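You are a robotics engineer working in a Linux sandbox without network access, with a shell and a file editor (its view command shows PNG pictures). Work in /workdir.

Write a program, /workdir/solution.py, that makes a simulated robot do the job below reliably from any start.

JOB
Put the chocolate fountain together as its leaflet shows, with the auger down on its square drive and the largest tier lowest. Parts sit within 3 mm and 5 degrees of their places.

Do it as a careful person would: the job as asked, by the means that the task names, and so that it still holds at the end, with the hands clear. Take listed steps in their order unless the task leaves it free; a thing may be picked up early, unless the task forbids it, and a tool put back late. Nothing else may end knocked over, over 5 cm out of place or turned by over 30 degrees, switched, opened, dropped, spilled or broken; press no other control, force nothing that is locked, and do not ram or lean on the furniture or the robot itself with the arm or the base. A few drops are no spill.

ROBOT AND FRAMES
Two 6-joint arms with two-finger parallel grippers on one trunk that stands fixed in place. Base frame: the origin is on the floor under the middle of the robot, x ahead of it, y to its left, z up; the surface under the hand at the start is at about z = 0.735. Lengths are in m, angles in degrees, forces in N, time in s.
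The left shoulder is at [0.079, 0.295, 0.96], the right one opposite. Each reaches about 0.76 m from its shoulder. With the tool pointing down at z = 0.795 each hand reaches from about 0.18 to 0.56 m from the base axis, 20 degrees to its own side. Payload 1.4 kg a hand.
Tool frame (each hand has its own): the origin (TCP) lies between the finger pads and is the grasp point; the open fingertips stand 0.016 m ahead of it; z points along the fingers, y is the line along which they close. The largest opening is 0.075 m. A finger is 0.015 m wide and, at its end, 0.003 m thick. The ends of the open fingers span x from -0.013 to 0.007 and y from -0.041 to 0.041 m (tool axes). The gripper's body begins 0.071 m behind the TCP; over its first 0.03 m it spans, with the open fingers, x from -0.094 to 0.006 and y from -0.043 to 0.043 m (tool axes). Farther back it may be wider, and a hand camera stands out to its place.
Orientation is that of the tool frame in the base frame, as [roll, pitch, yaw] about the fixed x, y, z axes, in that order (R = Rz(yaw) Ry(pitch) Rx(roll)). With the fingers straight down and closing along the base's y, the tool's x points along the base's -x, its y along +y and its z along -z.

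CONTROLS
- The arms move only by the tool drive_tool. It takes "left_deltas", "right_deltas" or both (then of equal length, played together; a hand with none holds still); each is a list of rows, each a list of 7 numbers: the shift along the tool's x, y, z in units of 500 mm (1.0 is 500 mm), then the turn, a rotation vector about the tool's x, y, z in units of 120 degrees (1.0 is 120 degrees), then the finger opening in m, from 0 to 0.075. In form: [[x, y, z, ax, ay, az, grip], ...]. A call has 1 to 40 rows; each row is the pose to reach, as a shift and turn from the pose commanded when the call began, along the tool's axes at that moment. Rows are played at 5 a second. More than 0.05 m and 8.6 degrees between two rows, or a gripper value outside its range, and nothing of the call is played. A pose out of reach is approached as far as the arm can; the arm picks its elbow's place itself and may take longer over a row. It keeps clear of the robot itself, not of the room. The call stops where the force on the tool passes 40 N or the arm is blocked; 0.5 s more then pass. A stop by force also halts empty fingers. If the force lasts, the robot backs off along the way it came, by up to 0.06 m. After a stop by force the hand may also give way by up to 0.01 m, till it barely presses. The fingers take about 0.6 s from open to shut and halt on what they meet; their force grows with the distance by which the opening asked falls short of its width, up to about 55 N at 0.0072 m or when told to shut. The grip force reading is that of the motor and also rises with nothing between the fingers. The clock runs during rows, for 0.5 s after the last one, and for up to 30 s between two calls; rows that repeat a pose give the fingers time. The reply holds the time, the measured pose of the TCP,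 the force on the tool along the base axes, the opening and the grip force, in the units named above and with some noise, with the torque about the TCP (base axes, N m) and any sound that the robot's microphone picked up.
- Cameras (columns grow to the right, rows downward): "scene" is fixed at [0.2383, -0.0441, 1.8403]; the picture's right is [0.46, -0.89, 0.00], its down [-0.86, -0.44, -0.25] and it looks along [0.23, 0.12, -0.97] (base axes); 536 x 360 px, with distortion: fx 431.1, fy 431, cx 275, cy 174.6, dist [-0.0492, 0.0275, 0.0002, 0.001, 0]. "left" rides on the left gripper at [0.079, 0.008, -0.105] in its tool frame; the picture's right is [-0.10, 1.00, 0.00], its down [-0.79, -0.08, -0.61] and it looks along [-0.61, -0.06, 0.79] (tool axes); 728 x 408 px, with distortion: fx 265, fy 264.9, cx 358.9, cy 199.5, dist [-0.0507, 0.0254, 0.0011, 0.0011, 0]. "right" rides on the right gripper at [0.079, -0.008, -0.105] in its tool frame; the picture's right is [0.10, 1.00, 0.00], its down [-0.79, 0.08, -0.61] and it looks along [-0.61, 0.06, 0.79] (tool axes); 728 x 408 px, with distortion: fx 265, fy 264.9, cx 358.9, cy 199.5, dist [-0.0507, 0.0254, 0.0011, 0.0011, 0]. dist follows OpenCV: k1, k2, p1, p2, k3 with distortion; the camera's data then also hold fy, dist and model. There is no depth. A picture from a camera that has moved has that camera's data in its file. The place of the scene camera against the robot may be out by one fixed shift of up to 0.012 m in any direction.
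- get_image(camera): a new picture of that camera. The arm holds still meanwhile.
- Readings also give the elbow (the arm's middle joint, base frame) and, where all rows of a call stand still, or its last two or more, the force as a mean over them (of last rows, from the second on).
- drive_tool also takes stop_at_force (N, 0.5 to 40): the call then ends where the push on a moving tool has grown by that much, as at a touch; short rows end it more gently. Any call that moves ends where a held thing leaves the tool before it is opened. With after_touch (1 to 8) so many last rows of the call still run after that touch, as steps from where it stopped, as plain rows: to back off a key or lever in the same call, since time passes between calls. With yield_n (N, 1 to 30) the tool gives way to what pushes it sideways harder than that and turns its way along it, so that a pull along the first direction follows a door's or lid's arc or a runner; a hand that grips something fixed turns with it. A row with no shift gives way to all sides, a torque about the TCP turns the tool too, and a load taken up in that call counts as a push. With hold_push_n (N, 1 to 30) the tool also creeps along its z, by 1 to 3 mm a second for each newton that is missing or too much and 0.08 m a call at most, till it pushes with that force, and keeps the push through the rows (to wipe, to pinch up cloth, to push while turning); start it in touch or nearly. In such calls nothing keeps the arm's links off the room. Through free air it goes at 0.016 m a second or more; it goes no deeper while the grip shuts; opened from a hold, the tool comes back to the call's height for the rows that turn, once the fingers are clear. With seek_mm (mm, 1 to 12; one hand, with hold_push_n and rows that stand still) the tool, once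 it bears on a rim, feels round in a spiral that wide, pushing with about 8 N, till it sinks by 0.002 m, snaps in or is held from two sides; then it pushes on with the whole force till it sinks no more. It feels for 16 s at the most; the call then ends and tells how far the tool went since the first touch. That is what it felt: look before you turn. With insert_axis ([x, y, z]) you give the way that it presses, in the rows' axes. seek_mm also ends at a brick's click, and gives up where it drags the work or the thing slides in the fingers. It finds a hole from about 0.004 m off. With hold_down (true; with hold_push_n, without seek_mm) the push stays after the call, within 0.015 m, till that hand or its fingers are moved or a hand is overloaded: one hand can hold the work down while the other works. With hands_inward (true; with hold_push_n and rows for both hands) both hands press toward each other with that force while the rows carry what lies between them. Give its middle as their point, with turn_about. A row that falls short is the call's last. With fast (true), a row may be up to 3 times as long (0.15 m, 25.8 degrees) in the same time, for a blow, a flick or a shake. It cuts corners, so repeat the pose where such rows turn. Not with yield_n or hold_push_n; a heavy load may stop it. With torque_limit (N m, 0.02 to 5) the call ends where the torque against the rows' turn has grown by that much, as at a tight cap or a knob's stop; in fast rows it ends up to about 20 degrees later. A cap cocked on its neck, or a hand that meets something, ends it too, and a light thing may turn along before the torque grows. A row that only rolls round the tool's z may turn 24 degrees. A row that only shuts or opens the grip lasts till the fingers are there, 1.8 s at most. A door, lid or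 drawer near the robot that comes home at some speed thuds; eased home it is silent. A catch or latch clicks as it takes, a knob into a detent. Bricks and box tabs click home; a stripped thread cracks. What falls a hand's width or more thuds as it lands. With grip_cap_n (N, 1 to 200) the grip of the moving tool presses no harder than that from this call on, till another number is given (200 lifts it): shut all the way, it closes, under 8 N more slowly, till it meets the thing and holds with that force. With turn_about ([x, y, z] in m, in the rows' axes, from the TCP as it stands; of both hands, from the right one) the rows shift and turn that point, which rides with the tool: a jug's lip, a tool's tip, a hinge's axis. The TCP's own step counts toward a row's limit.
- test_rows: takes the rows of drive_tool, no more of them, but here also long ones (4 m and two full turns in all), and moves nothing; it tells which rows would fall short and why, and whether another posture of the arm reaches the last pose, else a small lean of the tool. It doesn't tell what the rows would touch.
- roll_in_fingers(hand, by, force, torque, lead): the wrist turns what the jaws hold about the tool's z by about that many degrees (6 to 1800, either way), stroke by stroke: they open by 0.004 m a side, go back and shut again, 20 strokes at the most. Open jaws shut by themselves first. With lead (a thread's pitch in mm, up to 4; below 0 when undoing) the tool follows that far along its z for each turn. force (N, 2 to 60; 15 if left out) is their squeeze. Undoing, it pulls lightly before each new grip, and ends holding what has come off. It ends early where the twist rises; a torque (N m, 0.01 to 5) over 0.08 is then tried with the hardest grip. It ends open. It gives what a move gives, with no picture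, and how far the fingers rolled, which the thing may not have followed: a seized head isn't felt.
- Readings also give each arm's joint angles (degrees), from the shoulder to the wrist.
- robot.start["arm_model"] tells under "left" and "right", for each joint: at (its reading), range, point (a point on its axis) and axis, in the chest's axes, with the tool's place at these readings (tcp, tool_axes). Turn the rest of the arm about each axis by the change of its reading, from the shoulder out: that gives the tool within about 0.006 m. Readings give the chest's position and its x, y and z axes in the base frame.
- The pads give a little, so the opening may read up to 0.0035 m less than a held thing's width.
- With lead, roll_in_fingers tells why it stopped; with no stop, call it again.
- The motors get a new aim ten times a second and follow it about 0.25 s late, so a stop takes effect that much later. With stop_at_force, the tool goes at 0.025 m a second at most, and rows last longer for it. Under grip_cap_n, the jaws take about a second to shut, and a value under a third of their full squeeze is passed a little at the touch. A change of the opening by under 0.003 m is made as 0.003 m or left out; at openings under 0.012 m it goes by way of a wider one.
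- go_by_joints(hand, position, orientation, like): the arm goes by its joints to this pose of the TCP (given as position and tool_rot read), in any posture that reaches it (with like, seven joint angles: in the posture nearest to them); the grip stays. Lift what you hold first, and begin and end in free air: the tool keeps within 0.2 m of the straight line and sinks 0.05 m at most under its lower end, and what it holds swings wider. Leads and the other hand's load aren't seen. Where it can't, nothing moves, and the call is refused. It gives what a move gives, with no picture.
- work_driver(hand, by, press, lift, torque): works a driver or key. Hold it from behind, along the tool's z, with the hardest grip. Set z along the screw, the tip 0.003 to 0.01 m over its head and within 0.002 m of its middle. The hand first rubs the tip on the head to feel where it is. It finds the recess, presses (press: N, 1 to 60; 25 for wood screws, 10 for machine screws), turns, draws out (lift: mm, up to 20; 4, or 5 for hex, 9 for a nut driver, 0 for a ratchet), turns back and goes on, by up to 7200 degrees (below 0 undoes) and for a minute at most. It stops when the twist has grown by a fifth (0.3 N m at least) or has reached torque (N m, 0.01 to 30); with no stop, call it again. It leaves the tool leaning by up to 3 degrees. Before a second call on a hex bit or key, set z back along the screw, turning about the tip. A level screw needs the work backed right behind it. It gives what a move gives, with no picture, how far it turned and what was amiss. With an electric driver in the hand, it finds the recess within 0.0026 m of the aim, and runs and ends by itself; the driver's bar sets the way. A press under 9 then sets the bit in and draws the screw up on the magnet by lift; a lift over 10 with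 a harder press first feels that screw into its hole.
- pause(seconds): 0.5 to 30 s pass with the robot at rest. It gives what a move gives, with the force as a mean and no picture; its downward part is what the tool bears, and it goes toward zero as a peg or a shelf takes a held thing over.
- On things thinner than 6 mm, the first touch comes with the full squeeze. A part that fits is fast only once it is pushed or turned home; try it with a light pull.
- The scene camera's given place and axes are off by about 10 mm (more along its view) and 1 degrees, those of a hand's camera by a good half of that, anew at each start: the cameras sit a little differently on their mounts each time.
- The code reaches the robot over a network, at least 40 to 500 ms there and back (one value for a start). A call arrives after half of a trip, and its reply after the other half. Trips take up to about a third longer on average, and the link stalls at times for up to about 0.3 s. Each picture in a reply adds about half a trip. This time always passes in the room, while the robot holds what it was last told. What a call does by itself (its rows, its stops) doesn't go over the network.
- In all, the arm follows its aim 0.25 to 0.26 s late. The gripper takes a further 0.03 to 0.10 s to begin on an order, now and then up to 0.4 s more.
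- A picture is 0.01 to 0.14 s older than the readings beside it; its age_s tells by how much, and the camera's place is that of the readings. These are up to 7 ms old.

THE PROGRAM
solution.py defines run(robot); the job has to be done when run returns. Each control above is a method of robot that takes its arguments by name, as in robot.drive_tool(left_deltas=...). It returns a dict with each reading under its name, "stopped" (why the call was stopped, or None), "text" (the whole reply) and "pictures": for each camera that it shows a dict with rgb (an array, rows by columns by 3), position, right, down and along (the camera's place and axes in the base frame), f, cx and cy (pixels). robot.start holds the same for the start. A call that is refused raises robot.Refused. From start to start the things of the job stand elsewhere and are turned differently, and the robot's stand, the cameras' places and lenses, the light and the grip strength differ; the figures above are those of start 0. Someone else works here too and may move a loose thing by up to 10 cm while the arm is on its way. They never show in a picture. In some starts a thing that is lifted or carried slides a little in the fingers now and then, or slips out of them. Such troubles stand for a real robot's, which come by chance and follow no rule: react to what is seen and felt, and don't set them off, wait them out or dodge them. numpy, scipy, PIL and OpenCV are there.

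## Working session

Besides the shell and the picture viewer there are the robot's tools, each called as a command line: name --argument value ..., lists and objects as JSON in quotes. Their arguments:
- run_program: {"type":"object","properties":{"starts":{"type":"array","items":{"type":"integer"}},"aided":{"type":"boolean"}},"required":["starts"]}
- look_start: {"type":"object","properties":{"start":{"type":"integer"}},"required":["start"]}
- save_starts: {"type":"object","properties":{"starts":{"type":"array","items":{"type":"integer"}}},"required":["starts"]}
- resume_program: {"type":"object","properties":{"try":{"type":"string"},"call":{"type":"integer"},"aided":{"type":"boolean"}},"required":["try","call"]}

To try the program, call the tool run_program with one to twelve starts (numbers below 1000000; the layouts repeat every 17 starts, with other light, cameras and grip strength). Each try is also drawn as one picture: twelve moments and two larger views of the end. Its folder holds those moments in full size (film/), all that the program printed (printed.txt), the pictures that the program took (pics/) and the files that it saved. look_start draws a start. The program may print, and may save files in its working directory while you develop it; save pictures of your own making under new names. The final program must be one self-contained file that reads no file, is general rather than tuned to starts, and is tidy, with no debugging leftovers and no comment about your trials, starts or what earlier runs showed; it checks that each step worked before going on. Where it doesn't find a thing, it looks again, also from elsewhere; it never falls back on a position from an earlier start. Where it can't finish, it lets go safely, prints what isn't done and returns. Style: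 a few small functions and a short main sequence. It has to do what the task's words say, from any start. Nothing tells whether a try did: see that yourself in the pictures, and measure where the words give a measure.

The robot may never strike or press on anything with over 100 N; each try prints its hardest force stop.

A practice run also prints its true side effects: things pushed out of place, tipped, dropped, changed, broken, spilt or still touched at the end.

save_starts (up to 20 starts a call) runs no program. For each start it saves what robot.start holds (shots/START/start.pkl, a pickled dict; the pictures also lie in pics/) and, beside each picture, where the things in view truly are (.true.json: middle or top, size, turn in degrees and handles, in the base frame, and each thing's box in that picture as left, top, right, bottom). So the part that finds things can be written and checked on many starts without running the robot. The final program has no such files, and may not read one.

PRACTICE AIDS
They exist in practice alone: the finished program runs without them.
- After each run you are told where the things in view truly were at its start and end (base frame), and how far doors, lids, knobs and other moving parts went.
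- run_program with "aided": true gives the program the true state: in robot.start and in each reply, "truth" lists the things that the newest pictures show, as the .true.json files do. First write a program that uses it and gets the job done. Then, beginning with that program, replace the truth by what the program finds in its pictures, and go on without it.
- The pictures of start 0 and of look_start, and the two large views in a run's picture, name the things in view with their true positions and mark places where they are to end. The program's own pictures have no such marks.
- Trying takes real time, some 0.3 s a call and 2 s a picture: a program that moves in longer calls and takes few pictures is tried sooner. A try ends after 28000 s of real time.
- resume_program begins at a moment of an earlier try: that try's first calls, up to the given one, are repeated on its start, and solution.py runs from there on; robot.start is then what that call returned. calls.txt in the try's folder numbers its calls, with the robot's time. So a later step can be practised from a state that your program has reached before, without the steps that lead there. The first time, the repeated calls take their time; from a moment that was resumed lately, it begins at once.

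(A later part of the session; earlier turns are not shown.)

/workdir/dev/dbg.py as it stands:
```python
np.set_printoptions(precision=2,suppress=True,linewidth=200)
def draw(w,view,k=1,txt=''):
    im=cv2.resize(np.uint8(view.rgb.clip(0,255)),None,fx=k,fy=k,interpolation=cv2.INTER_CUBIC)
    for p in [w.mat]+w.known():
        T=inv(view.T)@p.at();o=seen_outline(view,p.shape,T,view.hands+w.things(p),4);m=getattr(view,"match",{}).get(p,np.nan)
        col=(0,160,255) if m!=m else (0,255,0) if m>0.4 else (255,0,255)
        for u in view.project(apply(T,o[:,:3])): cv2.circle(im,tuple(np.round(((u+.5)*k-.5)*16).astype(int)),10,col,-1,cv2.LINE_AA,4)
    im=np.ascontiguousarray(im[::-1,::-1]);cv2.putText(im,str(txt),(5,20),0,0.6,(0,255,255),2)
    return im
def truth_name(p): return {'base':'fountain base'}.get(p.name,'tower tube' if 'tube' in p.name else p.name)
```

```bash
cd /workdir && wc -l src/* dev/* && cat build.sh && cat src/1_geom.py src/2_belief.py
```

```text
   172 src/1_geom.py
   207 src/2_belief.py
   182 src/3_vision.py
   181 src/4_world.py
   168 src/5_motion.py
   310 src/6_job.py
    54 dev/ba.py
    36 dev/ba2.py
    47 dev/ba3.py
    59 dev/base.py
    10 dev/dbg.py
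    21 dev/e1.py
    27 dev/e2.py
    33 dev/e3.py
    25 dev/e4.py
     8 dev/e5.py
     7 dev/ed.py
    47 dev/free.py
    76 dev/hooks.py
    10 dev/kin.py
     2 dev/lg.sh
     6 dev/mkresume.py
     2 dev/mm.sh
    39 dev/mock.py
     7 dev/ov.py
    31 dev/refit.py
     5 dev/refit2.py
    20 dev/reg.py
    54 dev/replay.py
     2 dev/rp.sh
    10 dev/shapes.py
    12 dev/show.py
    36 dev/t1.py
    27 dev/t2.py
    81 dev/vis.py
    25 dev/x1.py
    22 dev/x2.py
    18 dev/x3.py
    23 dev/zoom.py
  2102 total
#!/bin/bash
cd /workdir; cat src/[1-9]*.py > solution.py
if [ "$1" != final ]; then cat dev/dbg.py dev/hooks.py "$@" >> solution.py; fi
python3 -c "import ast;ast.parse(open('solution.py').read())"
"""Puts the chocolate fountain together with two arms, guided by the hand cameras.

A Kalman filter holds the errors of both arms and cameras and the poses of all parts. Every
picture updates it by fitting the known outlines to the edges that the picture shows.
"""
from itertools import product

import cv2
import numpy as np
from numpy.linalg import inv, norm
from scipy.linalg import block_diag
from scipy.spatial import ConvexHull
from scipy.spatial.transform import Rotation

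MM, DEG = 1e-3, np.pi / 180
UP = np.array([0, 0, 1.0])
TABLE, BOARD = 0.735, 0.747
MAT = np.array([0.1566, 0.3717])
OPEN = 0.075
RANDOM = np.random.default_rng(0)


# ---------------------------------------------------------------- geometry

def pose(shift=(0, 0, 0), turn=(0, 0, 0)):
    T = np.eye(4)
    T[:3, :3], T[:3, 3] = cv2.Rodrigues(np.array(turn, float))[0], shift
    return T


def nudged(T, d):
    return T @ pose(d[:3], d[3:])


def offset(A, B):
    """Shift and rotation vector that lead from pose A to pose B, in the axes of A."""
    T = inv(A) @ B
    return np.concatenate([T[:3, 3], Rotation.from_matrix(T[:3, :3]).as_rotvec()])


def apply(T, points):
    return points @ T[:3, :3].T + T[:3, 3]


def unit(v):
    return v / (norm(v, axis=-1, keepdims=True) + 1e-12)


def spread(xy, z, tilt, yaw):
    """Standard deviations of a pose, from mm and degrees."""
    return np.array([xy * MM, xy * MM, z * MM, tilt * DEG, tilt * DEG, yaw * DEG])


def ring(radius, angle, height):
    return np.column_stack(np.broadcast_arrays(radius * np.cos(angle), radius * np.sin(angle), height))


def along(line, step):
    """Evenly spaced points on a polyline, each with its direction (rows of six)."""
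    run = np.r_[0, np.cumsum(norm(np.diff(line, axis=0), axis=1))]
    at = np.arange(step / 2, run[-1], step)
    i = np.searchsorted(run, at) - 1
    way = unit(line[i + 1] - line[i])
    return np.c_[line[i] + way * (at - run[i])[:, None], way]


class Convex:
    """The convex hull of some corners (mm)."""

    def __init__(self, corners):
        self.corners = np.array(list(corners)) * MM
        hull = ConvexHull(self.corners)
        self.planes = np.unique(hull.equations.round(5), axis=0)
        self.cloud = np.vstack([self.corners] + [along(self.corners[s], 0.04)[:, :3] for s in hull.simplices])

    def heights(self, points):
        return points @ self.planes[:, :3].T + self.planes[:, 3]

    def distance(self, T, points):
        """About the least distance to some points, which T takes into the hull's frame."""
        planes = self.planes @ T
        return (planes[:, :3] @ points.T + planes[:, 3:]).max(0).min()

    def hides(self, eye, points):
        start, end = self.heights(eye) - 1.5 * MM, self.heights(points) - 1.5 * MM
        t = start / (start - end + 1e-12)
        return np.where(start > end, t, 0).max(1, initial=0) < np.where(start < end, t, 1).min(1, initial=1)


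def box(*spans):
    return Convex(product(*spans))


class Lines:
    """A shape that is known by some polylines (mm)."""

    def __init__(self, *lines):
        self.lines = [np.array(line) * MM for line in lines]

    def outline(self, eye, step):
        return np.vstack([np.zeros((0, 6))] + [along(line, step) for line in self.lines])


class Turned(Lines):
    """A solid of revolution; its corners are (radius, height, is sharp) in mm, outside first."""

    def __init__(self, corners, *lines):
        super().__init__(*lines)
        corners = np.array(corners, float)
        self.at, self.sharp = corners[:, :2] * MM, corners[:, 2] > 0
        self.run = np.roll(self.at, -1, 0) - self.at
        self.radius, self.height = self.at.max(0)
        rings = np.vstack([self.at, along(self.at, 0.012)[:, :2]])
        self.cloud = np.vstack([ring(r, np.arange(0, 2 * np.pi, 0.008 / (r + 0.001)), z) for r, z in rings]
                               + [super().outline(None, 0.006)[:, :3]])
        self.hull = Convex(np.vstack([ring(max(self.radius, 0.012), np.arange(12) * np.pi / 6, z)
                                      for z in (0, self.height)]) / MM)

    def hides(self, eye, points):
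        """Whether the solid cuts the line of sight to each point."""
        ray, (r, z), (dr, dz) = eye - points, self.at.T, self.run.T + 1e-6
        r0, r1 = r + dr / dz * (points[:, 2:] - z), dr / dz * ray[:, 2:]
        a = (ray[:, :2] ** 2).sum(1)[:, None] - r1 * r1 + 1e-15
        b = (ray[:, :2] * points[:, :2]).sum(1)[:, None] - r0 * r1
        disc = b * b - a * ((points[:, :2] ** 2).sum(1)[:, None] - r0 * r0)
        t = (np.multiply.outer([-1, 1], np.sqrt(abs(disc))) - b) / a
        u = (points[:, 2:] + t * ray[:, 2:] - z) / dz
        return ((disc > 0) & (t * norm(ray, axis=1)[:, None] > 1.5 * MM) & (t < 1) & (u >= 0) & (u <= 1)).any((0, 2))

    def outline(self, eye, step):
        """The rims and silhouettes that are seen from eye."""
        far, bearing = np.hypot(*eye[:2]), np.arctan2(eye[1], eye[0])
        normal = unit(self.run[:, ::-1] * [1, -1])
        level = normal[:, 0] * self.at[:, 0] - normal[:, 1] * (eye[2] - self.at[:, 1])
        found = [super().outline(eye, step)]
        for i, ((r, z), (dr, dz)) in enumerate(zip(self.at, self.run)):
            t = np.linspace(0, 2 * np.pi, int(2 * np.pi * r / step), endpoint=False)
            before, after = (normal[j, 0] * far * np.cos(t - bearing) > level[j] for j in (i - 1, i))
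            t = t[before | after if self.sharp[i] else before != after]
            found.append(np.c_[ring(r, t, z), ring(1, t + np.pi / 2, 0)])
            if abs(level[i]) < abs(normal[i, 0] * far):
                for t in bearing + np.array([-1, 1]) * np.arccos(level[i] / (normal[i, 0] * far)):
                    found.append(along(ring(np.array([r, r + dr]), t, [z, z + dz]), step))
        found = np.vstack(found)
        return found[~self.hides(eye, found[:, :3])]


def tier(r):
    d = r - 22
    return Turned([(r - 2, 0, 0), (r, 0.5, 1), (r - 0.09 * d, 7.8, 0), (r - 0.3 * d, 13.1, 0), (r - 0.6 * d, 16.7, 0),
                   (21, 18.2, 1), (21, 32, 1), (16.7, 32, 1), (16.7, 18.2, 1), (r - 0.4 * d, 11, 0)])


SQUARE = np.array([(1, 1, 1), (-1, 1, 1), (-1, -1, 1), (1, -1, 1), (1, 1, 1)])
BASE = Turned([(0, 0, 0), (67, 1.5, 0), (71.6, 7.7, 0), (65.7, 47, 0), (63, 50, 0), (12.4, 50, 1), (12.4, 58.2, 0),
               (10.4, 62, 0), (0, 62, 0)])
BASIN = Turned([(12.8, 0, 1), (61, 0, 0), (81.4, 24.9, 0), (86, 26.7, 0), (86, 28, 1), (80.9, 27.7, 1), (57, 3, 0),
                (20, 3, 0), (20, 22, 1), (16, 22, 0), (16, 28.5, 0), (13.7, 31.9, 0), (12.8, 32, 1)])
FLIGHT = np.arange(30, 150, 0.7)
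AUGER = Turned([(0, 0, 0), (9, 0, 1), (9, 22, 1), (4.7, 22, 0), (4.7, 171, 0), (3.7, 172, 0), (0, 172, 0)],
               ring(12, (FLIGHT - 34.6) / 22 * 2 * np.pi, FLIGHT))
TUBE = Turned([(16.8, 0, 1), (20.2, 0, 1), (20.2, 36, 1), (16.2, 36, 0), (16.2, 57.1, 0), (14.6, 59.7, 0),
               (13, 60, 1), (13, 10, 1), (16.8, 10, 0)])
CROWN = Turned([(16.8, 0, 1), (20, 0, 1), (20, 14, 0), (27.9, 24, 1), (25, 24, 0), (16, 13, 0), (13.1, 12.9, 1),
                (13.1, 10, 0), (16.8, 10, 0)])
LARGE, MEDIUM, SMALL = tier(62), tier(50), tier(38.1)
MAT_EDGE = Lines(SQUARE * np.r_[MAT / MM, 0])
FINGER_EDGE = np.array([(-33.3, 0.8, -17.9), (-7.1, 0, 13.9), (4.8, 0.1, 14.9), (5.5, 2.6, 14.6), (5.2, 7.5, -11.8),
                        (5.4, 18.7, -39.3)])
OPEN_FINGERS = Lines(*((FINGER_EDGE + (0, 37.5, 0)) * (1, side, 1) for side in (1, -1)))


# ---------------------------------------------------------------- what is known

class Belief:
    """Kalman filter over the small errors of all frames."""

    def __init__(self):
        self.x, self.P = np.zeros(0), np.zeros((0, 0))

    def add(self, sd):
        self.x, self.P = np.r_[self.x, 0 * sd], block_diag(self.P, np.diag(sd ** 2))
        return np.arange(len(self.x) - len(sd), len(self.x))

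    def blur(self, states, sd, keep=1.0):
        keep = np.broadcast_to(keep, len(states))
        self.x[states] *= keep
        self.P[states] *= keep[:, None]
        self.P[:, states] *= keep
        self.P[states, states] += sd ** 2

    def between(self, a, b):
        """The pose of frame b in frame a, and its derivative by the states."""
        T, H = inv(a.at()) @ b.at(), np.zeros((6, len(self.x)))
        for i in a.depends() ^ b.depends():
            self.x[i] += 1e-6
            D = inv(a.at() @ T) @ b.at()
            self.x[i] -= 1e-6
            H[:, i] = D[[0, 1, 2, 2, 0, 1], [3, 3, 3, 1, 2, 0]] / 1e-6
        return T, H

    def learn(self, a, b, seen, info, pull):
        """Takes in that b was seen from a at a pose, with the fit's curvature and slope there."""
        before = self.x.copy()
        for _ in range(4):
            T, H = self.between(a, b)
            gain = self.P @ H.T @ inv(np.eye(6) + info @ H @ self.P @ H.T)
            step = before + gain @ (info @ (offset(T, seen) + H @ (self.x - before)) + pull) - self.x
            self.x += step
            if abs(step).max() < 0.01:
                break
        self.P -= gain @ info @ H @ self.P
        self.P = (self.P + self.P.T) / 2


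class Frame:
    """A pose in a parent frame (None for the room), with six states for its error."""

    def __init__(self, belief, parent, local, sd):
        self.belief, self.parent, self.local, self.states = belief, parent, local, belief.add(sd)

    def at(self):
        T = nudged(self.local, self.belief.x[self.states])
        return self.parent.at() @ T if self.parent else T

    def depends(self):
        return set(self.states) | (self.parent.depends() if self.parent else set())

    def put(self, parent, T, sd):
        self.parent, self.local = parent, inv(parent.at()) @ T if parent else T
        self.belief.blur(self.states, sd, 0.0)

    def doubt(self, xy, z, tilt=0.0, yaw=0.0, pivot=0.0):
        """The covariance of all states for a shift (mm) of this frame and a turn (degrees) about a height."""
        root = np.diag(spread(xy, z, tilt, yaw))
        root[[0, 1], [4, 3]] = np.array([-1, 1]) * pivot * tilt * DEG
        root = np.eye(len(self.belief.x))[:, self.states] @ root
        return root @ root.T


class Part(Frame):
    """A thing of the job; level is the height of its foot in the finished fountain."""

    def __init__(self, belief, name, shape, colour, level, weight):
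        super().__init__(belief, None, pose(), np.zeros(6))
        self.name, self.shape, self.colour, self.level, self.weight = name, shape, colour, level * MM, weight
        self.known = self.placed = False
        self.pivot, self.misses = 0.0, 0

    def wobble(self, xy, z, turn):
        """The doubt from a shift, and a turn about the height at which it is held or about its foot."""
        return self.doubt(xy, z, turn, turn * (self.shape is AUGER), self.pivot)

    def loosen(self, xy, z, turn):
        self.belief.P += self.wobble(xy, z, turn)

    def take(self, arm, height):
        arm.held, self.pivot = self, height
        self.put(arm, self.at(), spread(0.5, 0.5, 0.5, 0))
        self.loosen(1.2, 1.2, 2)

    def leave(self, T):
        self.parent.held, self.pivot, fall = None, 0.0, abs(self.at() - T)[2, 3] / MM
        self.put(None, T, spread(1, 1 + 0.6 * fall, 1.5, 3 * (self.shape is AUGER)))

    def jumps(self, eye):
        """The sudden moves to reckon with where it doesn't match the picture of an arm's camera."""
        if isinstance(self.parent, Arm):
            return self.wobble(1.5, 2, 3), self.wobble(4, 6, 10)
        if self.shape is AUGER:
            return self.wobble(1, 1, 3),
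        return (self.parent or self).doubt(5, 0.2) + eye.root.doubt(1.5, 1.5),


LINKS = np.array([(0, 0, 0), (20, 0, 0), (0, 0, 264), (-60, 0, 245), (0, 0, 74), (0, 0, 166.1), (44.2, 0, 0)]) * MM
LIMITS = np.array([(-148, 173), (-88, 118), (26, 175), (-88, 88), (2, 178), (-118, 118)]) * DEG
PLAY = np.array([0.15, 0.08, 0.08, 0.15, 0.15, 0.15])
STIFFNESS = np.array([80, 80, 80, 10, 10, 10])
MOUNTS = {"left": pose((0.0785, 0.0078, -0.1048), (-0.4965, -0.5473, 1.6018)),
          "right": pose((0.0793, -0.0081, -0.1045), (-0.5336, -0.4836, 1.4155))}
FINGER = [np.array([(-7, 0, 14), (-7, 2.6, 14), (5.5, 0, 15), (5.5, 2.6, 15),
                    (-30, 0, -14), (-30, 8, -14), (5.5, 0, -14), (5.5, 8, -14)]),
          np.array([(-30, 0, -14), (-30, 8, -14), (5.5, 0, -14), (5.5, 8, -14), (5.5, 19, -39), (5.5, 24, -62),
                    (-88, 0, -66), (-88, 24, -66), *product((-90, 5.5), (0, 24), (-74,))])]
FINGERS = [(side, Convex(piece * (1, side, 1))) for piece in FINGER for side in (1, -1)]
LIMBS = [(6, box((-94, 6), (-46, 46), (-100, -71))), (6, box((-92, 6), (-46, 46), (-71, -59))),
         (4, box((-33, 33), (-33, 33), (-33, 66))),
         (3, box((-95, 32), (-42, 42), (-32, 104))), (2, box((-90, 10), (-38, 38), (-35, 245))),
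         (1, box((-45, 45), (-50, 50), (0, 300)))]
CAMERA = box((-14, 14), (-14, 14), (-27, -2))


class Arm:
    """An arm's true pose: its joint readings plus learnt offsets, sag and play."""

    def __init__(self, belief, side):
        self.belief, self.side, self.sign = belief, side, 1 if side == "left" else -1
        self.axes = np.array([(0, 0, -self.sign), *[(0, 1, 0)] * 3, (-self.sign, 0, 0), (0, 0, -self.sign), (0, 0, 0)])
        self.root = Frame(belief, None, pose((0.06, 0.3 * self.sign, 0.96)), spread(10, 10, 1.2, 1))
        self.offsets = belief.add(np.array([1, 1, 1, 4, 4, 4]) * DEG)
        self.sag = belief.add(np.array([0, 1.2, 1.5, 3, 5, 3, 0, 1.2, 1.2, 0.25, 0.2, 0.2]) * DEG)
        self.play = belief.add(np.zeros(6))
        self.camera = Frame(belief, self, MOUNTS[side], spread(7, 7, 0.4, 0.4))
        self.q, self.gap, self.held = np.zeros(6), OPEN, None
        self.aim, self.lead, self.grip = None, np.zeros(3), OPEN

    def read(self, reply):
        q = np.delete(reply[self.side + "_joint angles"], 2) * DEG
        moved = np.maximum(abs(q - self.q) / DEG - 0.11, 0)
        keep = np.exp(-moved / [0.4, 20, 20, 20, 20, 20] - moved.max() / 60 - 0.03)
        self.belief.blur(self.play, np.sqrt(1 - keep ** 2) * PLAY * DEG, keep)
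        self.q, self.gap, self.lever = q, reply[self.side + "_finger_gap"], self.levers(q)
        if self.aim is None:
            self.aim = q

    def chain(self, q, root):
        """The frames of the six joints and the tool."""
        frames = [root]
        for link, axis, angle in zip(LINKS, self.axes, [*q[:4], q[4] - np.pi / 2, q[5], 0]):
            frames.append(frames[-1] @ pose(link, axis * angle))
        return frames[1:]

    def levers(self, q):
        """The lever of the hand's weight about each joint; then the links' own, and the side of the wrist's play."""
        frames = self.chain(q, pose())
        weight = apply(frames[6], np.array([-0.035, 0, -0.09]))
        hand = np.array([F[:3, :3] @ axis @ np.cross(UP, weight - F[:3, 3]) for F, axis in zip(frames, self.axes[:6])])
        return np.array([hand, [0, *-np.diff(hand[1:4]), *np.tanh(hand[3:] / (0.03, 0.01, 0.005))]])

    def error(self, levers):
        x = self.belief.x
        return x[self.offsets] + x[self.play] + (x[self.sag].reshape(2, 6) * levers).sum(0)

    def droop(self, q):
        """By how much the true angles come to rest beyond commanded ones."""
        levers = self.levers(q)
        return self.error(levers) + (self.held.weight if self.held else 0) * levers[0] / STIFFNESS

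    def joints(self):
        return self.q + self.error(self.lever)

    def tool(self, q):
        return self.chain(q, self.root.at())[6]

    def at(self):
        return self.tool(self.joints())

    def depends(self):
        return {*self.offsets, *self.sag, *self.play, *self.root.states}

    def solve(self, T):
        """True joint angles that put the tool at T, or None."""
        T = inv(self.root.at()) @ T
        wrist, x, z = apply(T, -LINKS[5] - LINKS[6]), T[:3, 0], T[:3, 2]
        out = unit(wrist * (1, 1, 0))
        pitch = np.arctan2(z @ out, z[2]) % (2 * np.pi)
        r, h = wrist @ out - 0.02 - 0.074 * np.sin(pitch), wrist[2] - 0.074 * np.cos(pitch)
        upper, fore = norm(LINKS[2:4], axis=1)
        bend = np.arccos(np.clip((r * r + h * h - upper ** 2 - fore ** 2) / (2 * upper * fore), -1, 1))
        shoulder = np.arctan2(r, h) - np.arctan2(fore * np.sin(bend), upper + fore * np.cos(bend))
        elbow = bend + np.arctan2(60, 245)
        flat = np.cos(pitch) * out - np.sin(pitch) * UP
        q = np.array([-self.sign * np.arctan2(out[1], out[0]), shoulder, elbow, pitch - shoulder - elbow,
                      np.pi / 2 + self.sign * np.arcsin(np.clip(z[1] * out[0] - z[0] * out[1], -1, 1)),
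                      -self.sign * np.arctan2(-flat @ T[:3, 1], flat @ x)])
        return q if self.room(q) > 2 * DEG else None

    def room(self, q):
        """How far the nearest joint is from its limit."""
        q = q - self.belief.x[self.offsets]
        return min((q - LIMITS[:, 0]).min(), (LIMITS[:, 1] - q).min())

    def bodies(self, q, gap):
        """(pose, shape) of the fingertips, the rest of the fingers, the camera and the limbs."""
        frames = self.chain(q, self.root.at())
        return ([(frames[6] @ pose((0, side * gap / 2, 0)), shape) for side, shape in FINGERS]
                + [(frames[6] @ self.camera.local, CAMERA)] + [(frames[i], shape) for i, shape in LIMBS])
```

```bash
cd /workdir && cat src/3_vision.py src/4_world.py
```

```text
# ---------------------------------------------------------------- seeing

# Colours as ranges of warmth, log(r / b), of tint, log(r b / g g), and of brightness.
COLOURS = {"blue": [(-0.7, 0.04), (-0.25, 0.12), (15, 165)], "wood": [(0.38, 1.1), (-0.5, 0), (100, 999)],
           "red": [(0.55, 9), (0.45, 9), (30, 999)], "brown": [(0.45, 2.2), (-0.3, 0.5), (8, 110)],
           "gold": [(0.6, 9), (-9, -0.25), (25, 999)], "steel": [(-0.15, 0.38), (-0.25, 0.15), (60, 999)]}


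class View:
    """A picture of a hand camera, prepared for finding edges and colours."""

    def __init__(self, arm, picture, reply):
        self.arm, self.reply, self.T = arm, reply, arm.camera.at()
        self.focal = np.array([picture["f"], picture.get("fy", picture["f"])])
        self.centre = np.array([picture["cx"], picture["cy"]])
        self.dist = np.array(picture.get("dist", np.zeros(5)))
        self.rgb = balanced(cv2.GaussianBlur(np.float32(picture["rgb"]), (0, 0), 0.7))
        self.image = 16 * np.sqrt(self.rgb + 8)
        gx, gy = (cv2.Sobel(self.image, cv2.CV_32F, *order) / 8 for order in ((1, 0), (0, 1)))
        xx, yy, xy = (gx * gx).sum(2), (gy * gy).sum(2), (gx * gy).sum(2)
        edges = np.dstack([xx - yy, 2 * xy]) / (xx + yy + 100)[..., None]
        self.edges = [cv2.GaussianBlur(edges, (0, 0), blur) for blur in (2.5, 0.8)]
        r, g, b = np.log(self.rgb + 4).transpose(2, 0, 1)
        self.tints = np.dstack([r - b, r + b - 2 * g, self.rgb.mean(2)])
        self.by_mat = np.float32(cv2.blur(self.coloured("blue"), (25, 25)) > 0.04)

    def project(self, points):
        """Pixels of points that are given in the camera's frame."""
        x, y = (points[..., i] / np.maximum(points[..., 2], 1e-4) for i in (0, 1))
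        r, (k1, k2, p1, p2, k3) = np.minimum(x * x + y * y, 3.5), self.dist
        gain = 1 + r * (k1 + r * (k2 + r * k3)) + 2 * (p1 * y + p2 * x)
        return np.stack([x * gain + p2 * r, y * gain + p1 * r], -1) * self.focal + self.centre

    def rays(self):
        """The directions of every fourth pixel."""
        pixels = np.mgrid[:self.rgb.shape[0]:4, :self.rgb.shape[1]:4][::-1].reshape(2, -1).T
        flat = cv2.undistortPoints(((pixels - self.centre) / self.focal)[:, None].copy(), np.eye(3), self.dist)[:, 0]
        return unit(np.c_[flat, np.ones(len(flat))])

    def shows(self, points):
        pixels = self.project(points)
        return (points[:, 2] > 0.03) & (pixels > 3).all(1) & (pixels < np.array(self.rgb.shape[1::-1]) - 4).all(1)

    def normals(self, T, outline):
        pixels = self.project(apply(T, outline[:, :3]))
        way = unit(self.project(apply(T, outline[:, :3] + 1e-4 * outline[:, 3:])) - pixels)
        return pixels, way[:, ::-1] * (-1, 1)

    def coloured(self, colour):
        low, high = np.array(COLOURS[colour], float).T
        return cv2.inRange(self.tints, low, high) / np.float32(255)

    def nearest_edges(self, pixels, normals, reach, of_mat):
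        """For each pixel, how far along its normal the best edge lies, and how clear that is (0 to 1)."""
        steps = np.arange(-reach - 1.5, reach + 1.6, 0.5)
        line = pixels[:, None] + steps[:, None] * normals[:, None]
        strip = sum(sample(self.image, line + aside * normals[:, None, ::-1] * (1, -1)) for aside in (-1.2, 0, 1.2))
        change = (strip[:, 2:] - strip[:, :-2]) / 3
        slope = (change @ (1, 0, -1) - 3) * sample(self.by_mat, line[:, 1:-1]) if of_mat else norm(change, axis=2)
        left, mid, right, steps = slope[:, :-2], slope[:, 1:-1], slope[:, 2:], steps[2:-2]
        score = (mid >= left) * (mid > right) * np.clip(mid - 2, 0, 40) * np.exp(-0.5 * (steps / (0.6 * reach)) ** 2)
        best = np.arange(len(score)), score.argmax(1)
        a, b, c = left[best], mid[best], right[best]
        fine = np.clip(0.25 * (a - c) / np.minimum(a - 2 * b + c, -1e-6), -0.5, 0.5)
        return steps[best[1]] + fine, (score[best] > 0) * np.clip((b - 3) / 8, 0, 1)


def sample(image, pixels):
    return cv2.remap(image, np.float32(pixels), None, cv2.INTER_LINEAR)


def balanced(rgb):
    """The picture with its colours scaled so that the wooden table looks alike in any light."""
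    r, g, b = rgb[::4, ::4].reshape(-1, 3).T + 1
    wood = (r > 1.1 * g) & (r < 1.45 * g) & (g > 1.2 * b) & (g < 1.9 * b) & (r > 0.7 * np.percentile(r, 97))
    return rgb * np.float32((232, 190, 133) / np.median([r[wood], g[wood], b[wood]], 1)) if wood.sum() > 300 else rgb


def search(sights, cov):
    """Random search for the nudge that lays a thing's outlines, given as (view, pose, outline), on the edges."""
    values, vectors = np.linalg.eigh(cov)
    root = vectors * np.sqrt(abs(values))
    ways = [view.normals(T, outline)[1] for view, T, outline in sights]
    ways = [np.c_[n[:, 0] ** 2 - n[:, 1] ** 2, 2 * n[:, 0] * n[:, 1]] for n in ways]
    draws = RANDOM.normal(size=(700, 6)) * np.linspace(0, 2, 700)[:, None] ** 0.5
    for stage in range(7):
        nudges = draws @ root.T
        turns = Rotation.from_rotvec(-nudges[:, 3:]).as_matrix()
        score = sum((sample(view.edges[stage > 3], view.project(apply(T, outline[:, :3] @ turns + nudges[:, None, :3])))
                     * way).sum((1, 2)) for (view, T, outline), way in zip(sights, ways))
        score = score / (sum(map(len, ways)) + 5) - 0.003 * (draws ** 2).sum(1)
        best = draws[np.argsort(-score)[:12]]
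        draws = np.vstack([best, np.repeat(best, 20, 0) + RANDOM.normal(size=(240, 6)) * 0.5 * 0.68 ** stage])
    return root @ best[0], score.max()


def seen_outline(view, shape, T, blockers, spacing):
    """The outline of a shape at pose T in the camera's frame, without what the blockers hide."""
    outline = shape.outline(inv(T)[:3, 3], spacing * max(norm(T[:3, 3]), 0.1) / view.focal[0])
    outline = outline[view.shows(apply(T, outline[:, :3]))]
    return outline[unhidden(view.T[:3, 3], apply(view.T @ T, outline[:, :3]), blockers)]


def unhidden(eye, points, blockers):
    free = np.ones(len(points), bool)
    for T, shape in blockers:
        back = inv(T)
        free[free] = ~shape.hides(apply(back, eye), apply(back, points[free]))
    return free


def fit(view, shape, expected, cov, blockers, least=25):
    """Fits a shape's pose to the edges. Gives the matched share of its outline and what Belief.learn takes."""
    outline, nudge = seen_outline(view, shape, expected, blockers, 4), np.zeros(6)
    if len(outline) < least:
        return np.nan, None
    reaches = (60, 40, 24, 12, 6, 3, 2) if shape is MAT_EDGE else (4, 3, 2, 2)
    J = pixel_slopes(view, expected, outline)
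    doubt = np.sqrt(((J @ cov) * J).sum(1).max())
    if shape is not MAT_EDGE and doubt > 2:
        nudge = search([(view, expected, outline[::1 + len(outline) // 100])], cov)[0]
    for reach in [r for r in reaches if r < 5 + 4 * doubt]:
        T = nudged(expected, nudge)
        if reach > 3:
            outline = seen_outline(view, shape, T, blockers, 3)
            if len(outline) < least:
                return np.nan, None
        miss, clear = view.nearest_edges(*view.normals(T, outline), reach, shape is MAT_EDGE)
        J, step = pixel_slopes(view, T, outline), np.zeros(6)
        for _ in range(5):
            weight = clear / (1 + ((miss - J @ step) / (0.35 * reach)) ** 2) ** 2 * 100 / (len(outline) + 60)
            info, pull = J.T @ (J * weight[:, None]), J.T @ (weight * miss)
            step = np.linalg.solve(np.eye(6) + cov @ info, cov @ pull - nudge)
        nudge = nudge + step
    of_part = shape is not MAT_EDGE
    range_error = np.r_[inv(T)[:3, 3], 0, 0, 0] * 0.004 * of_part
    bias = np.diag(spread(0.25, 0.25, *[0.25 if of_part else 0.05] * 2) ** 2) + np.outer(range_error, range_error)
    trust = inv(np.eye(6) + info @ bias)
    return np.mean(clear * (abs(miss - J @ step) < 1)), (T, trust @ info, trust @ pull)


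def pixel_slopes(view, T, outline):
    """How each outline pixel moves along its normal when the pose is nudged."""
    points, (pixels, normals) = outline[:, :3], view.normals(T, outline)
    G = np.column_stack([((view.project(apply(T, points + d)) - pixels) * normals).sum(1) for d in 1e-5 * np.eye(3)])
    return np.c_[G, np.cross(points, G)] / 1e-5


GRID = np.stack(np.meshgrid(np.arange(0.1, 0.85, 0.005), np.arange(-0.75, 0.75, 0.005), indexing="ij"), -1)


def plan_view(views, images, height):
    """The mean of some images, one for each view, on a level plane over the table."""
    points = np.c_[GRID.reshape(-1, 2), np.full(GRID[..., 0].size, height)]
    total, count = 0, 0.3
    for view, image in zip(views, images):
        local = apply(inv(view.T), points)
        pixels = view.project(local).reshape(GRID.shape)
        weight = sample(view.free, pixels / 4) * (view.shows(local) * 0.16 / (local ** 2).sum(1)).reshape(GRID.shape[:2])
        total, count = total + weight * sample(image, pixels), count + weight
    return total / count


def contrast(view, part, T):
    """How much more of a part's colour lies just inside its silhouette than just outside."""
    hull = cv2.convexHull(np.float32(view.project(apply(T, part.shape.cloud))))[:, 0]
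    rings = hull.mean(0) + np.multiply.outer([0.6, 0.75, 0.9, 1.12, 1.2, 1.28], hull - hull.mean(0))
    free = sample(view.free, rings / 4).reshape(2, -1)
    seen = sample(view.coloured(part.colour) * view.stands_out, rings).reshape(2, -1)
    inside, outside = (seen * free).sum(1) / (free.sum(1) + 3)
    return inside - outside


def spots(views, part, ground):
    """The places on the table that show a part's colour best."""
    seen = plan_view(views, [v.coloured(part.colour) * v.stands_out for v in views], BOARD + 0.4 * part.shape.height)
    size = min(part.shape.radius, 0.05) / 0.005
    blobs = (cv2.GaussianBlur(seen, (0, 0), 0.6 * size) - cv2.GaussianBlur(seen, (0, 0), 1.5 * size)) * ground
    peaks = (blobs == cv2.dilate(blobs, np.ones((7, 7)))) & (blobs > 0.03)
    return GRID[peaks][np.argsort(-blobs[peaks])[:10]]


# ---------------------------------------------------------------- the robot and its table

# The parts in the leaflet's order, each with the height of its foot in the fountain (mm) and its weight.
STACK = [("base", BASE, "red", 0, 0), ("basin", BASIN, "steel", 50, 1.6), ("auger", AUGER, "steel", 62, 0.3),
         ("lower tube", TUBE, "brown", 72, 0.3), ("large tier", LARGE, "steel", 90, 0.7),
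         ("middle tube", TUBE, "brown", 122, 0.3), ("medium tier", MEDIUM, "steel", 140, 0.5),
         ("upper tube", TUBE, "brown", 172, 0.3), ("small tier", SMALL, "steel", 190, 0.4),
         ("crown", CROWN, "gold", 222, 0.3)]
HOLDER = pose((0.09, 0.125, 0)), box((-21, 21), (-21, 21), (0, 24))


class World:
    """The robot, what is believed about it and the parts, and the looks that correct this."""

    def __init__(self, robot):
        self.robot, self.belief = robot, Belief()
        self.arms = [Arm(self.belief, side) for side in ("left", "right")]
        self.mat = Part(self.belief, "mat", MAT_EDGE, "blue", 0, 0)
        self.parts = [Part(self.belief, *row) for row in STACK]
        self.base, self.basin, self.auger = self.parts[:3]
        self.mat.put(None, pose(UP * BOARD + (0.3, 0, 0)), np.zeros(6))
        self.goal = Frame(self.belief, None, pose(), np.zeros(6))
        self.base.placed, self.drive_turn, self.stale = True, None, True
        self.read(robot.start)

    def read(self, reply):
        self.reply = reply
        for arm in self.arms:
            arm.read(reply)

    def other(self, arm):
        return self.arms[arm is self.arms[0]]

    def known(self):
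        return [part for part in self.parts if part.known]

    def hands(self, view):
        """The robot's bodies that may stand in a picture."""
        return [body for arm in self.arms for body in arm.bodies(arm.joints(), arm.gap)
                if arm is not view.arm or body[1] is not CAMERA]

    def things(self, but=None, ahead=False):
        """(pose, shape) of all things but one part: as they stand, or ahead, as they will when its turn has come."""
        built = self.parts[:self.parts.index(but)] if ahead else []
        return [(self.mat.at() @ HOLDER[0], HOLDER[1])] + [
            (self.base.at() @ pose(UP * p.level) if p in built else p.at(), p.shape) for p in self.known() if p is not but]

    def snap(self, arm):
        view = View(arm, self.robot.get_image(camera=arm.side)["pictures"][arm.side], self.reply)
        view.hands = self.hands(view)
        view.free = unhidden(view.T[:3, 3], apply(view.T, 0.4 * view.rays()), view.hands).astype("f").reshape(len(view.rgb[::4]), -1)
        return view

    def measure(self, view, frame, shape, need=0.4, jumps=()):
        """Fits a shape in a picture and learns from it if enough of its outline matches. Gives that share."""
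        camera = view.arm.camera
        expected, H = self.belief.between(camera, frame)
        blockers, doubts = [] if shape is OPEN_FINGERS else view.hands + self.things(frame), self.belief.P
        share, result = fit(view, shape, expected, H @ doubts @ H.T, blockers)
        for jump in jumps:
            if share < 0.5:
                other = fit(view, shape, expected, H @ (doubts + jump) @ H.T, blockers, 60)
                if other[0] > max(share + 0.2, 0.52):
                    (share, result), self.belief.P = other, doubts + jump
        if share > need:
            self.belief.learn(camera, frame, *result)
            view.T, view.hands = camera.at(), self.hands(view)
        return share

    def study(self, view):
        """Learns from all that a picture shows, and notes for each part how well it matched (nan if unseen)."""
        self.read(view.reply)
        view.T, view.hands = view.arm.camera.at(), self.hands(view)
        view.match = dict.fromkeys(self.parts, np.nan)
        view.match[self.mat] = self.measure(view, self.mat, MAT_EDGE, 0.35)
        for part in self.known():
            if norm(part.at()[:3, 3] - view.T[:3, 3]) < 0.55:
                view.match[part] = self.measure(view, part, part.shape, jumps=part.jumps(view.arm))
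        return view

    def look(self, arm):
        """Takes and studies a picture. A loose part that two pictures in a row don't bear out has been moved."""
        view = self.study(self.snap(arm))
        for part in self.known():
            if view.match[part] >= 0 and not (part.parent or part is self.base and self.basin.placed):
                part.misses = (part.misses + 1) * (view.match[part] < 0.25)
                part.known = part.misses < 2
                self.stale |= not part.known
        return view

    def calibrate(self, views):
        """Finds the mat, and the errors of the arms and cameras from the mat's and the fingers' outlines."""
        size = tuple(int(2 * half / 0.005) for half in MAT[::-1])
        blue = cv2.blur(plan_view(views, [v.coloured("blue") for v in views], BOARD), size, borderType=cv2.BORDER_CONSTANT)
        middle = GRID.reshape(-1, 2)[cv2.GaussianBlur(blue, (0, 0), 6).argmax()]
        self.mat.put(None, pose((*middle, BOARD)), spread(30, 0, 0, 2))
        self.mat.known = True
        self.review(views)

    def review(self, views, final=False):
        """Studies the pictures of a survey, and forgets the parts that they don't bear out.

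        Only the final review of the same pictures lessens the doubts.
        """
        doubts = self.belief.P.copy()
        for view in views:
            self.measure(view, view.arm, OPEN_FINGERS)
            self.study(view)
        for part in self.known():
            shares = [view.match[part] for view in views if view.match[part] >= 0]
            part.known = bool(part.parent) or part is self.base and self.basin.placed or max(shares, default=1) > 0.45
        if not final:
            self.belief.P = doubts

    def on_board(self, point, margin=0.0):
        return (abs(apply(inv(self.mat.at()), point))[:2] < MAT + 0.008 - margin).all()

    def guesses(self, views, part, ground):
        """Poses in which a part may be, judged by colour alone."""
        if part.shape is AUGER:
            yield self.mat.at() @ HOLDER[0]
            return
        for x, y in spots(views, part, ground):
            ground = BOARD if self.on_board(np.array([x, y, BOARD])) else TABLE
            yield pose((x, y, ground))
            if part.shape is TUBE:
                for heading in np.arange(0, 360, 30) * DEG:
                    yield lying((x, y, ground), heading)

    def judge(self, views, part, guess):
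        """The best pose near a guess, and how well the pictures' edges agree with it."""
        sights = [(view, inv(view.T) @ guess) for view in sorted(views, key=lambda v: norm(v.T[:3, 3] - guess[:3, 3]))]
        sights = [(view, T, seen_outline(view, part.shape, T, view.hands + self.things(), 4))
                  for view, T in sights if view.shows(T[None, :3, 3])]
        sights = [(view, T, line[::1 + len(line) // 70]) for view, T, line in sights if len(line) > 25][:4]
        if not sights:
            return 0, guess
        flat = guess[2, 2] > 0.9 and self.on_board(guess[:3, 3], 0.025)
        sd = spread(1, 0, 0.5, 0) if part.shape is AUGER else spread(10, 1, 1, 0) if flat else spread(8, 6, 7, 0)
        nudge, score = search(sights, np.diag(sd ** 2))
        colour = np.mean([contrast(view, part, nudged(T, nudge)) for view, T, _ in sights])
        return score * (1.5 if part.shape is AUGER else np.sqrt(max(colour, 0))), nudged(guess, nudge)

    def find(self, views):
        """Looks for the parts that aren't known in the given pictures."""
        for view in views:
            T = inv(self.mat.at()) @ view.T
            rays = view.rays() @ T[:3, :3].T
            off_mat = (abs(T[:2, 3] + rays[:, :2] * T[2, 3] / np.maximum(-rays[:, 2:], 1e-3)) > MAT - 0.004).any(1)
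            off_mat = cv2.resize(np.float32(off_mat).reshape(view.free.shape), view.rgb.shape[1::-1])
            view.stands_out = 1 - view.coloured("blue") - view.coloured("wood") * off_mat
        ground = cv2.GaussianBlur(plan_view(views, [1 - view.stands_out for view in views], TABLE), (0, 0), 4)
        ground = np.minimum(2 * cv2.morphologyEx(ground, cv2.MORPH_CLOSE, np.ones((51, 51))), 1) ** 2
        missing = {part.shape: part for part in self.parts if not part.known}
        found = [(*self.judge(views, part, guess), shape)
                 for shape, part in missing.items() for guess in self.guesses(views, part, ground)]
        self.found = found
        for score, T, shape in sorted(found, key=lambda f: -f[0]):
            part = next((p for p in self.parts if p.shape is shape and not p.known), None)
            taken = any(norm(middle(T, shape) - middle(p.at(), p.shape)) < max(shape.radius, p.shape.radius, 0.03)
                        for p in self.known())
            if part and score > 0.19 and not taken:
                self.rest(part, T)

    def rest(self, part, T):
        """Notes that a part rests near a pose: flat on the board, or else leaning or lying."""
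        part.known, part.misses = True, 0
        if T[2, 2] > np.cos(8 * DEG) and self.on_board(T[:3, 3], 0.015):
            part.put(None, pose((*T[:2, 3], BOARD), UP * np.arctan2(T[1, 0], T[0, 0])), spread(3, 0.15, 0.05, 1))
        else:
            part.put(None, T, spread(3, 3, 4, 1))


def lying(spot, heading):
    return pose(spot, UP * heading) @ pose((-0.03, 0, 0.0202), (0, np.pi / 2, 0))


def middle(T, shape):
    return apply(T, UP * shape.height / 2)
```

```bash
cd /workdir && cat src/5_motion.py
```

```text
# ---------------------------------------------------------------- moving

TRUNK = box((-200, 165), (-465, 465), (0, 880))
FURNITURE = [box((-900, 900), (-1500, 1500), (-200, -12)), box((-167, 167), (-382, 382), (-200, 0))]
LEAFLET = Convex((x, y, z) for x, z in ((183, -12), (340, 255), (520, 255), (520, -12)) for y in (-320, 320))
SHAKE = np.outer([0.6, -0.6, 0.5, -0.5, 0.4, -0.3, 0.2, 0], [0.4, 0.4, 0.4, 1, 1, 1]) * DEG


class Trouble(Exception):
    """A step didn't work out."""


class Obstacles:
    """What an arm has to keep clear of: the furniture, some things, and the other arm in some postures."""

    def __init__(self, world, arm, things=None, other_at=None):
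        mat, other = world.mat.at(), world.other(arm)
        self.arm, self.solids = arm, [(inv(mat), solid) for solid in [LEAFLET, *FURNITURE]]
        self.solids.append((arm.root.local @ inv(arm.root.at()), TRUNK))
        clouds = [apply(T, shape.cloud) for T, shape in things or world.things(arm.held)]
        for q in [other.joints()] if other_at is None else other_at:
            clouds += [apply(T, body.cloud) for T, body in other.bodies(q, OPEN)]
        self.cloud = np.vstack(clouds)

    def clearance(self, q, gap, load=None):
        """The least distance of the arm, and of a load given as (pose in the hand, shape), from all this."""
        bodies = self.arm.bodies(q, gap)
        if load:
            bodies.append((self.arm.tool(q) @ load[0], load[1].hull))
        own = np.vstack([apply(T, body.corners) for T, body in bodies])
        return min([body.distance(inv(T), self.cloud) for T, body in bodies]
                   + [solid.distance(back, own) for back, solid in self.solids])


def in_steps(arm, corners, shift, turn):
    """Joint angles on straight lines between the corners, at most a shift and a turn of the tool apart."""
    path = []
    for a, b in zip(corners, corners[1:]):
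        probes = [arm.tool(q) for q in np.linspace(a, b, 7)]
        moves = 6 * np.array([offset(*pair) for pair in zip(probes, probes[1:])])
        count = max(norm(moves[:, :3], axis=1).max() / shift, norm(moves[:, 3:], axis=1).max() / turn)
        path += list(np.linspace(a, b, int(count) + 2)[1:])
    return path


def drive(world, arm, corners, pace=0.035):
    """Leads an arm through true joint angles, and checks that it got through and kept its load."""
    aims = [q - arm.droop(q) for q in corners] or [arm.aim]
    aims = in_steps(arm, [arm.aim, *aims], pace, min(7.5, 220 * pace) * DEG)
    for first in range(0, len(aims), 40):
        start, *poses = [arm.chain(q, arm.root.local)[6] for q in [arm.aim, *aims[first:first + 40]]]
        rows, gap = [[*offset(start, T) / np.repeat([0.5, 120 * DEG], 3), arm.grip] for T in poses], arm.gap
        world.read(world.robot.drive_tool(**{arm.side + "_deltas": np.array(rows).tolist()}))
        arm.aim = aims[first:first + 40][-1]
        stopped = world.reply["stopped"] or abs(arm.aim - arm.q).max() > 10 * DEG
        if stopped:
            arm.aim, arm.lead = arm.q, np.zeros(3)
        if arm.held and arm.gap < 0.85 * gap:
            lost, arm.held = arm.held, None
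            lost.known = False
            set_grip(world, arm, opening(lost.shape))
            raise Trouble("it slipped out of the fingers")
        if stopped:
            raise Trouble("the arm was stopped on its way")
    if arm.held:
        arm.held.loosen(0.1, 0.1, 0.2)


def reach(arm, T):
    q = arm.solve(T)
    if q is None:
        raise Trouble("a pose is out of reach")
    return q


def slide(world, arm, T, shake=0.0):
    """Moves the tool along a straight line; a fading shake near the end frees the joints from friction."""
    start = arm.tool(arm.aim + arm.droop(arm.aim))
    way = offset(start, pose(arm.lead) @ T)
    shares = np.linspace(0, 1, max(int(norm(way[:3]) / 0.01) + 2, len(SHAKE)))[1:]
    line = np.array([reach(arm, nudged(start, share * way)) for share in [*shares, 1]])
    line[-len(SHAKE):] += shake * SHAKE
    drive(world, arm, line)


def settle(world, arm, T, within, point=np.zeros(3), axes=(1, 1, 0.7)):
    """Brings a point of the tool to its place at pose T, learning how far the command has to lead."""
    for _ in range(4):
        near = norm(offset(arm.at(), T)[:3]) < 0.02
        slide(world, arm, T, shake=1.0)
        miss = (apply(T, point) - apply(arm.at(), point)) * axes
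        if norm(miss) < within:
            break
        arm.lead = np.clip(arm.lead + 0.4 * near * miss, -5 * MM, 5 * MM)


def back_off(world, arm):
    """Draws an empty hand back along the straight line that leaves it most room."""
    start, obstacles, options = arm.at(), Obstacles(world, arm), []
    for rise, far in product((0.1, 0.6, 1.5, 100), (0.04, 0.08)):
        way = unit(rise * UP - unit(start[:3, 2] * (1, 1, 0)))
        line = [arm.solve(pose(way * d) @ start) for d in np.linspace(0.01, far, 5)]
        if all(q is not None for q in line):
            options.append((sum(1 / max(obstacles.clearance(q, arm.gap), MM) for q in line), tuple(way * far)))
    if options and obstacles.clearance(arm.joints(), arm.gap) < 0.03:
        slide(world, arm, pose(min(options)[1]) @ start)


def travel(world, arm, T):
    """Takes the tool to a pose by a way that is clear of everything."""
    ends, obstacles = [arm.joints(), reach(arm, T)], Obstacles(world, arm)
    load = arm.held and (inv(arm.at()) @ arm.held.at(), arm.held.shape)
    gap = arm.gap if arm.held else max(arm.gap, arm.grip)
    rooms = [obstacles.clearance(q, gap, load) - 2 * MM for q in ends]

    def clear(q):
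        need = min(0.03, *(room + 0.03 * norm(q - end) for room, end in zip(rooms, ends)))
        return obstacles.clearance(q, gap, load) > need

    for attempt in range(600):
        scale = min(1, attempt / 60)
        shifts = [scale * (RANDOM.normal(size=3) * 0.07 * scale + UP * RANDOM.uniform(0, 0.3)) for _ in ends]
        turns = RANDOM.normal(size=(2, 3)) * 0.3 * scale ** 2
        vias = [arm.solve(pose(shift) @ arm.tool(q) @ pose(turn=turn)) for shift, turn, q in zip(shifts, turns, ends)]
        corners = [q for q in vias if q is not None] + ends[1:]
        if all(map(clear, RANDOM.permutation(in_steps(arm, ends[:1] + corners, 0.02, 5 * DEG)))):
            arm.lead = np.zeros(3)
            return drive(world, arm, corners, 0.028 if arm.held else 0.04)
    raise Trouble("no clear way was found")


def set_grip(world, arm, gap):
    arm.grip = gap
    drive(world, arm, [])


def park(world, arm):
    T = hand_pose((0.30, 0.44 * arm.sign, 1.06), 0, 20 * DEG)
    if norm(offset(arm.at(), T)[:3]) > 0.03:
        travel(world, arm, T)


def hand_pose(point, heading, tilt):
    """The tool at a point, its fingers swung from straight down by tilt toward a heading."""
    return pose(point, UP * heading) @ pose(turn=(0, np.pi - tilt, 0))


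def viewpoint(world, arm, points, apart=(), other_at=None, steep=0.6, but=None):
    """The best tool pose, and its merit, from which to see some points, unlike the given ways of looking."""
    target, obstacles, other = points.mean(0), Obstacles(world, arm, other_at=other_at), world.other(arm)
    blockers = world.things(but) + [b for q in (other_at or [])[:1] for b in other.bodies(q, 0.04)]
    options = []
    for heading, tilt, far, aside in product(range(-180, 180, 15), range(-15, 61, 15), (0.2, 0.25, 0.31), (-0.5, 0, 0.5)):
        T = hand_pose(target, heading * DEG, tilt * DEG)
        way = unit(np.array([-0.36, aside, 1]))
        T = T @ pose(-far * way - arm.camera.local[:3, 3])
        way = T[:3, :3] @ way
        merit = (-3 * far - abs(way[2] + steep) - 0.2 * abs(aside)
                 - sum((unit(way[:2]) @ unit(a[:2])) ** 2 for a in apart))
        options.append((merit, T))
    for merit, T in sorted(options, key=lambda option: -option[0]):
        q = arm.solve(T)
        if (q is not None and arm.room(q) > 5 * DEG and obstacles.clearance(q, OPEN) > 0.035
                and unhidden((T @ arm.camera.local)[:3, 3], points, blockers).mean() > 0.6):
            return merit, T
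    return -np.inf, None
```

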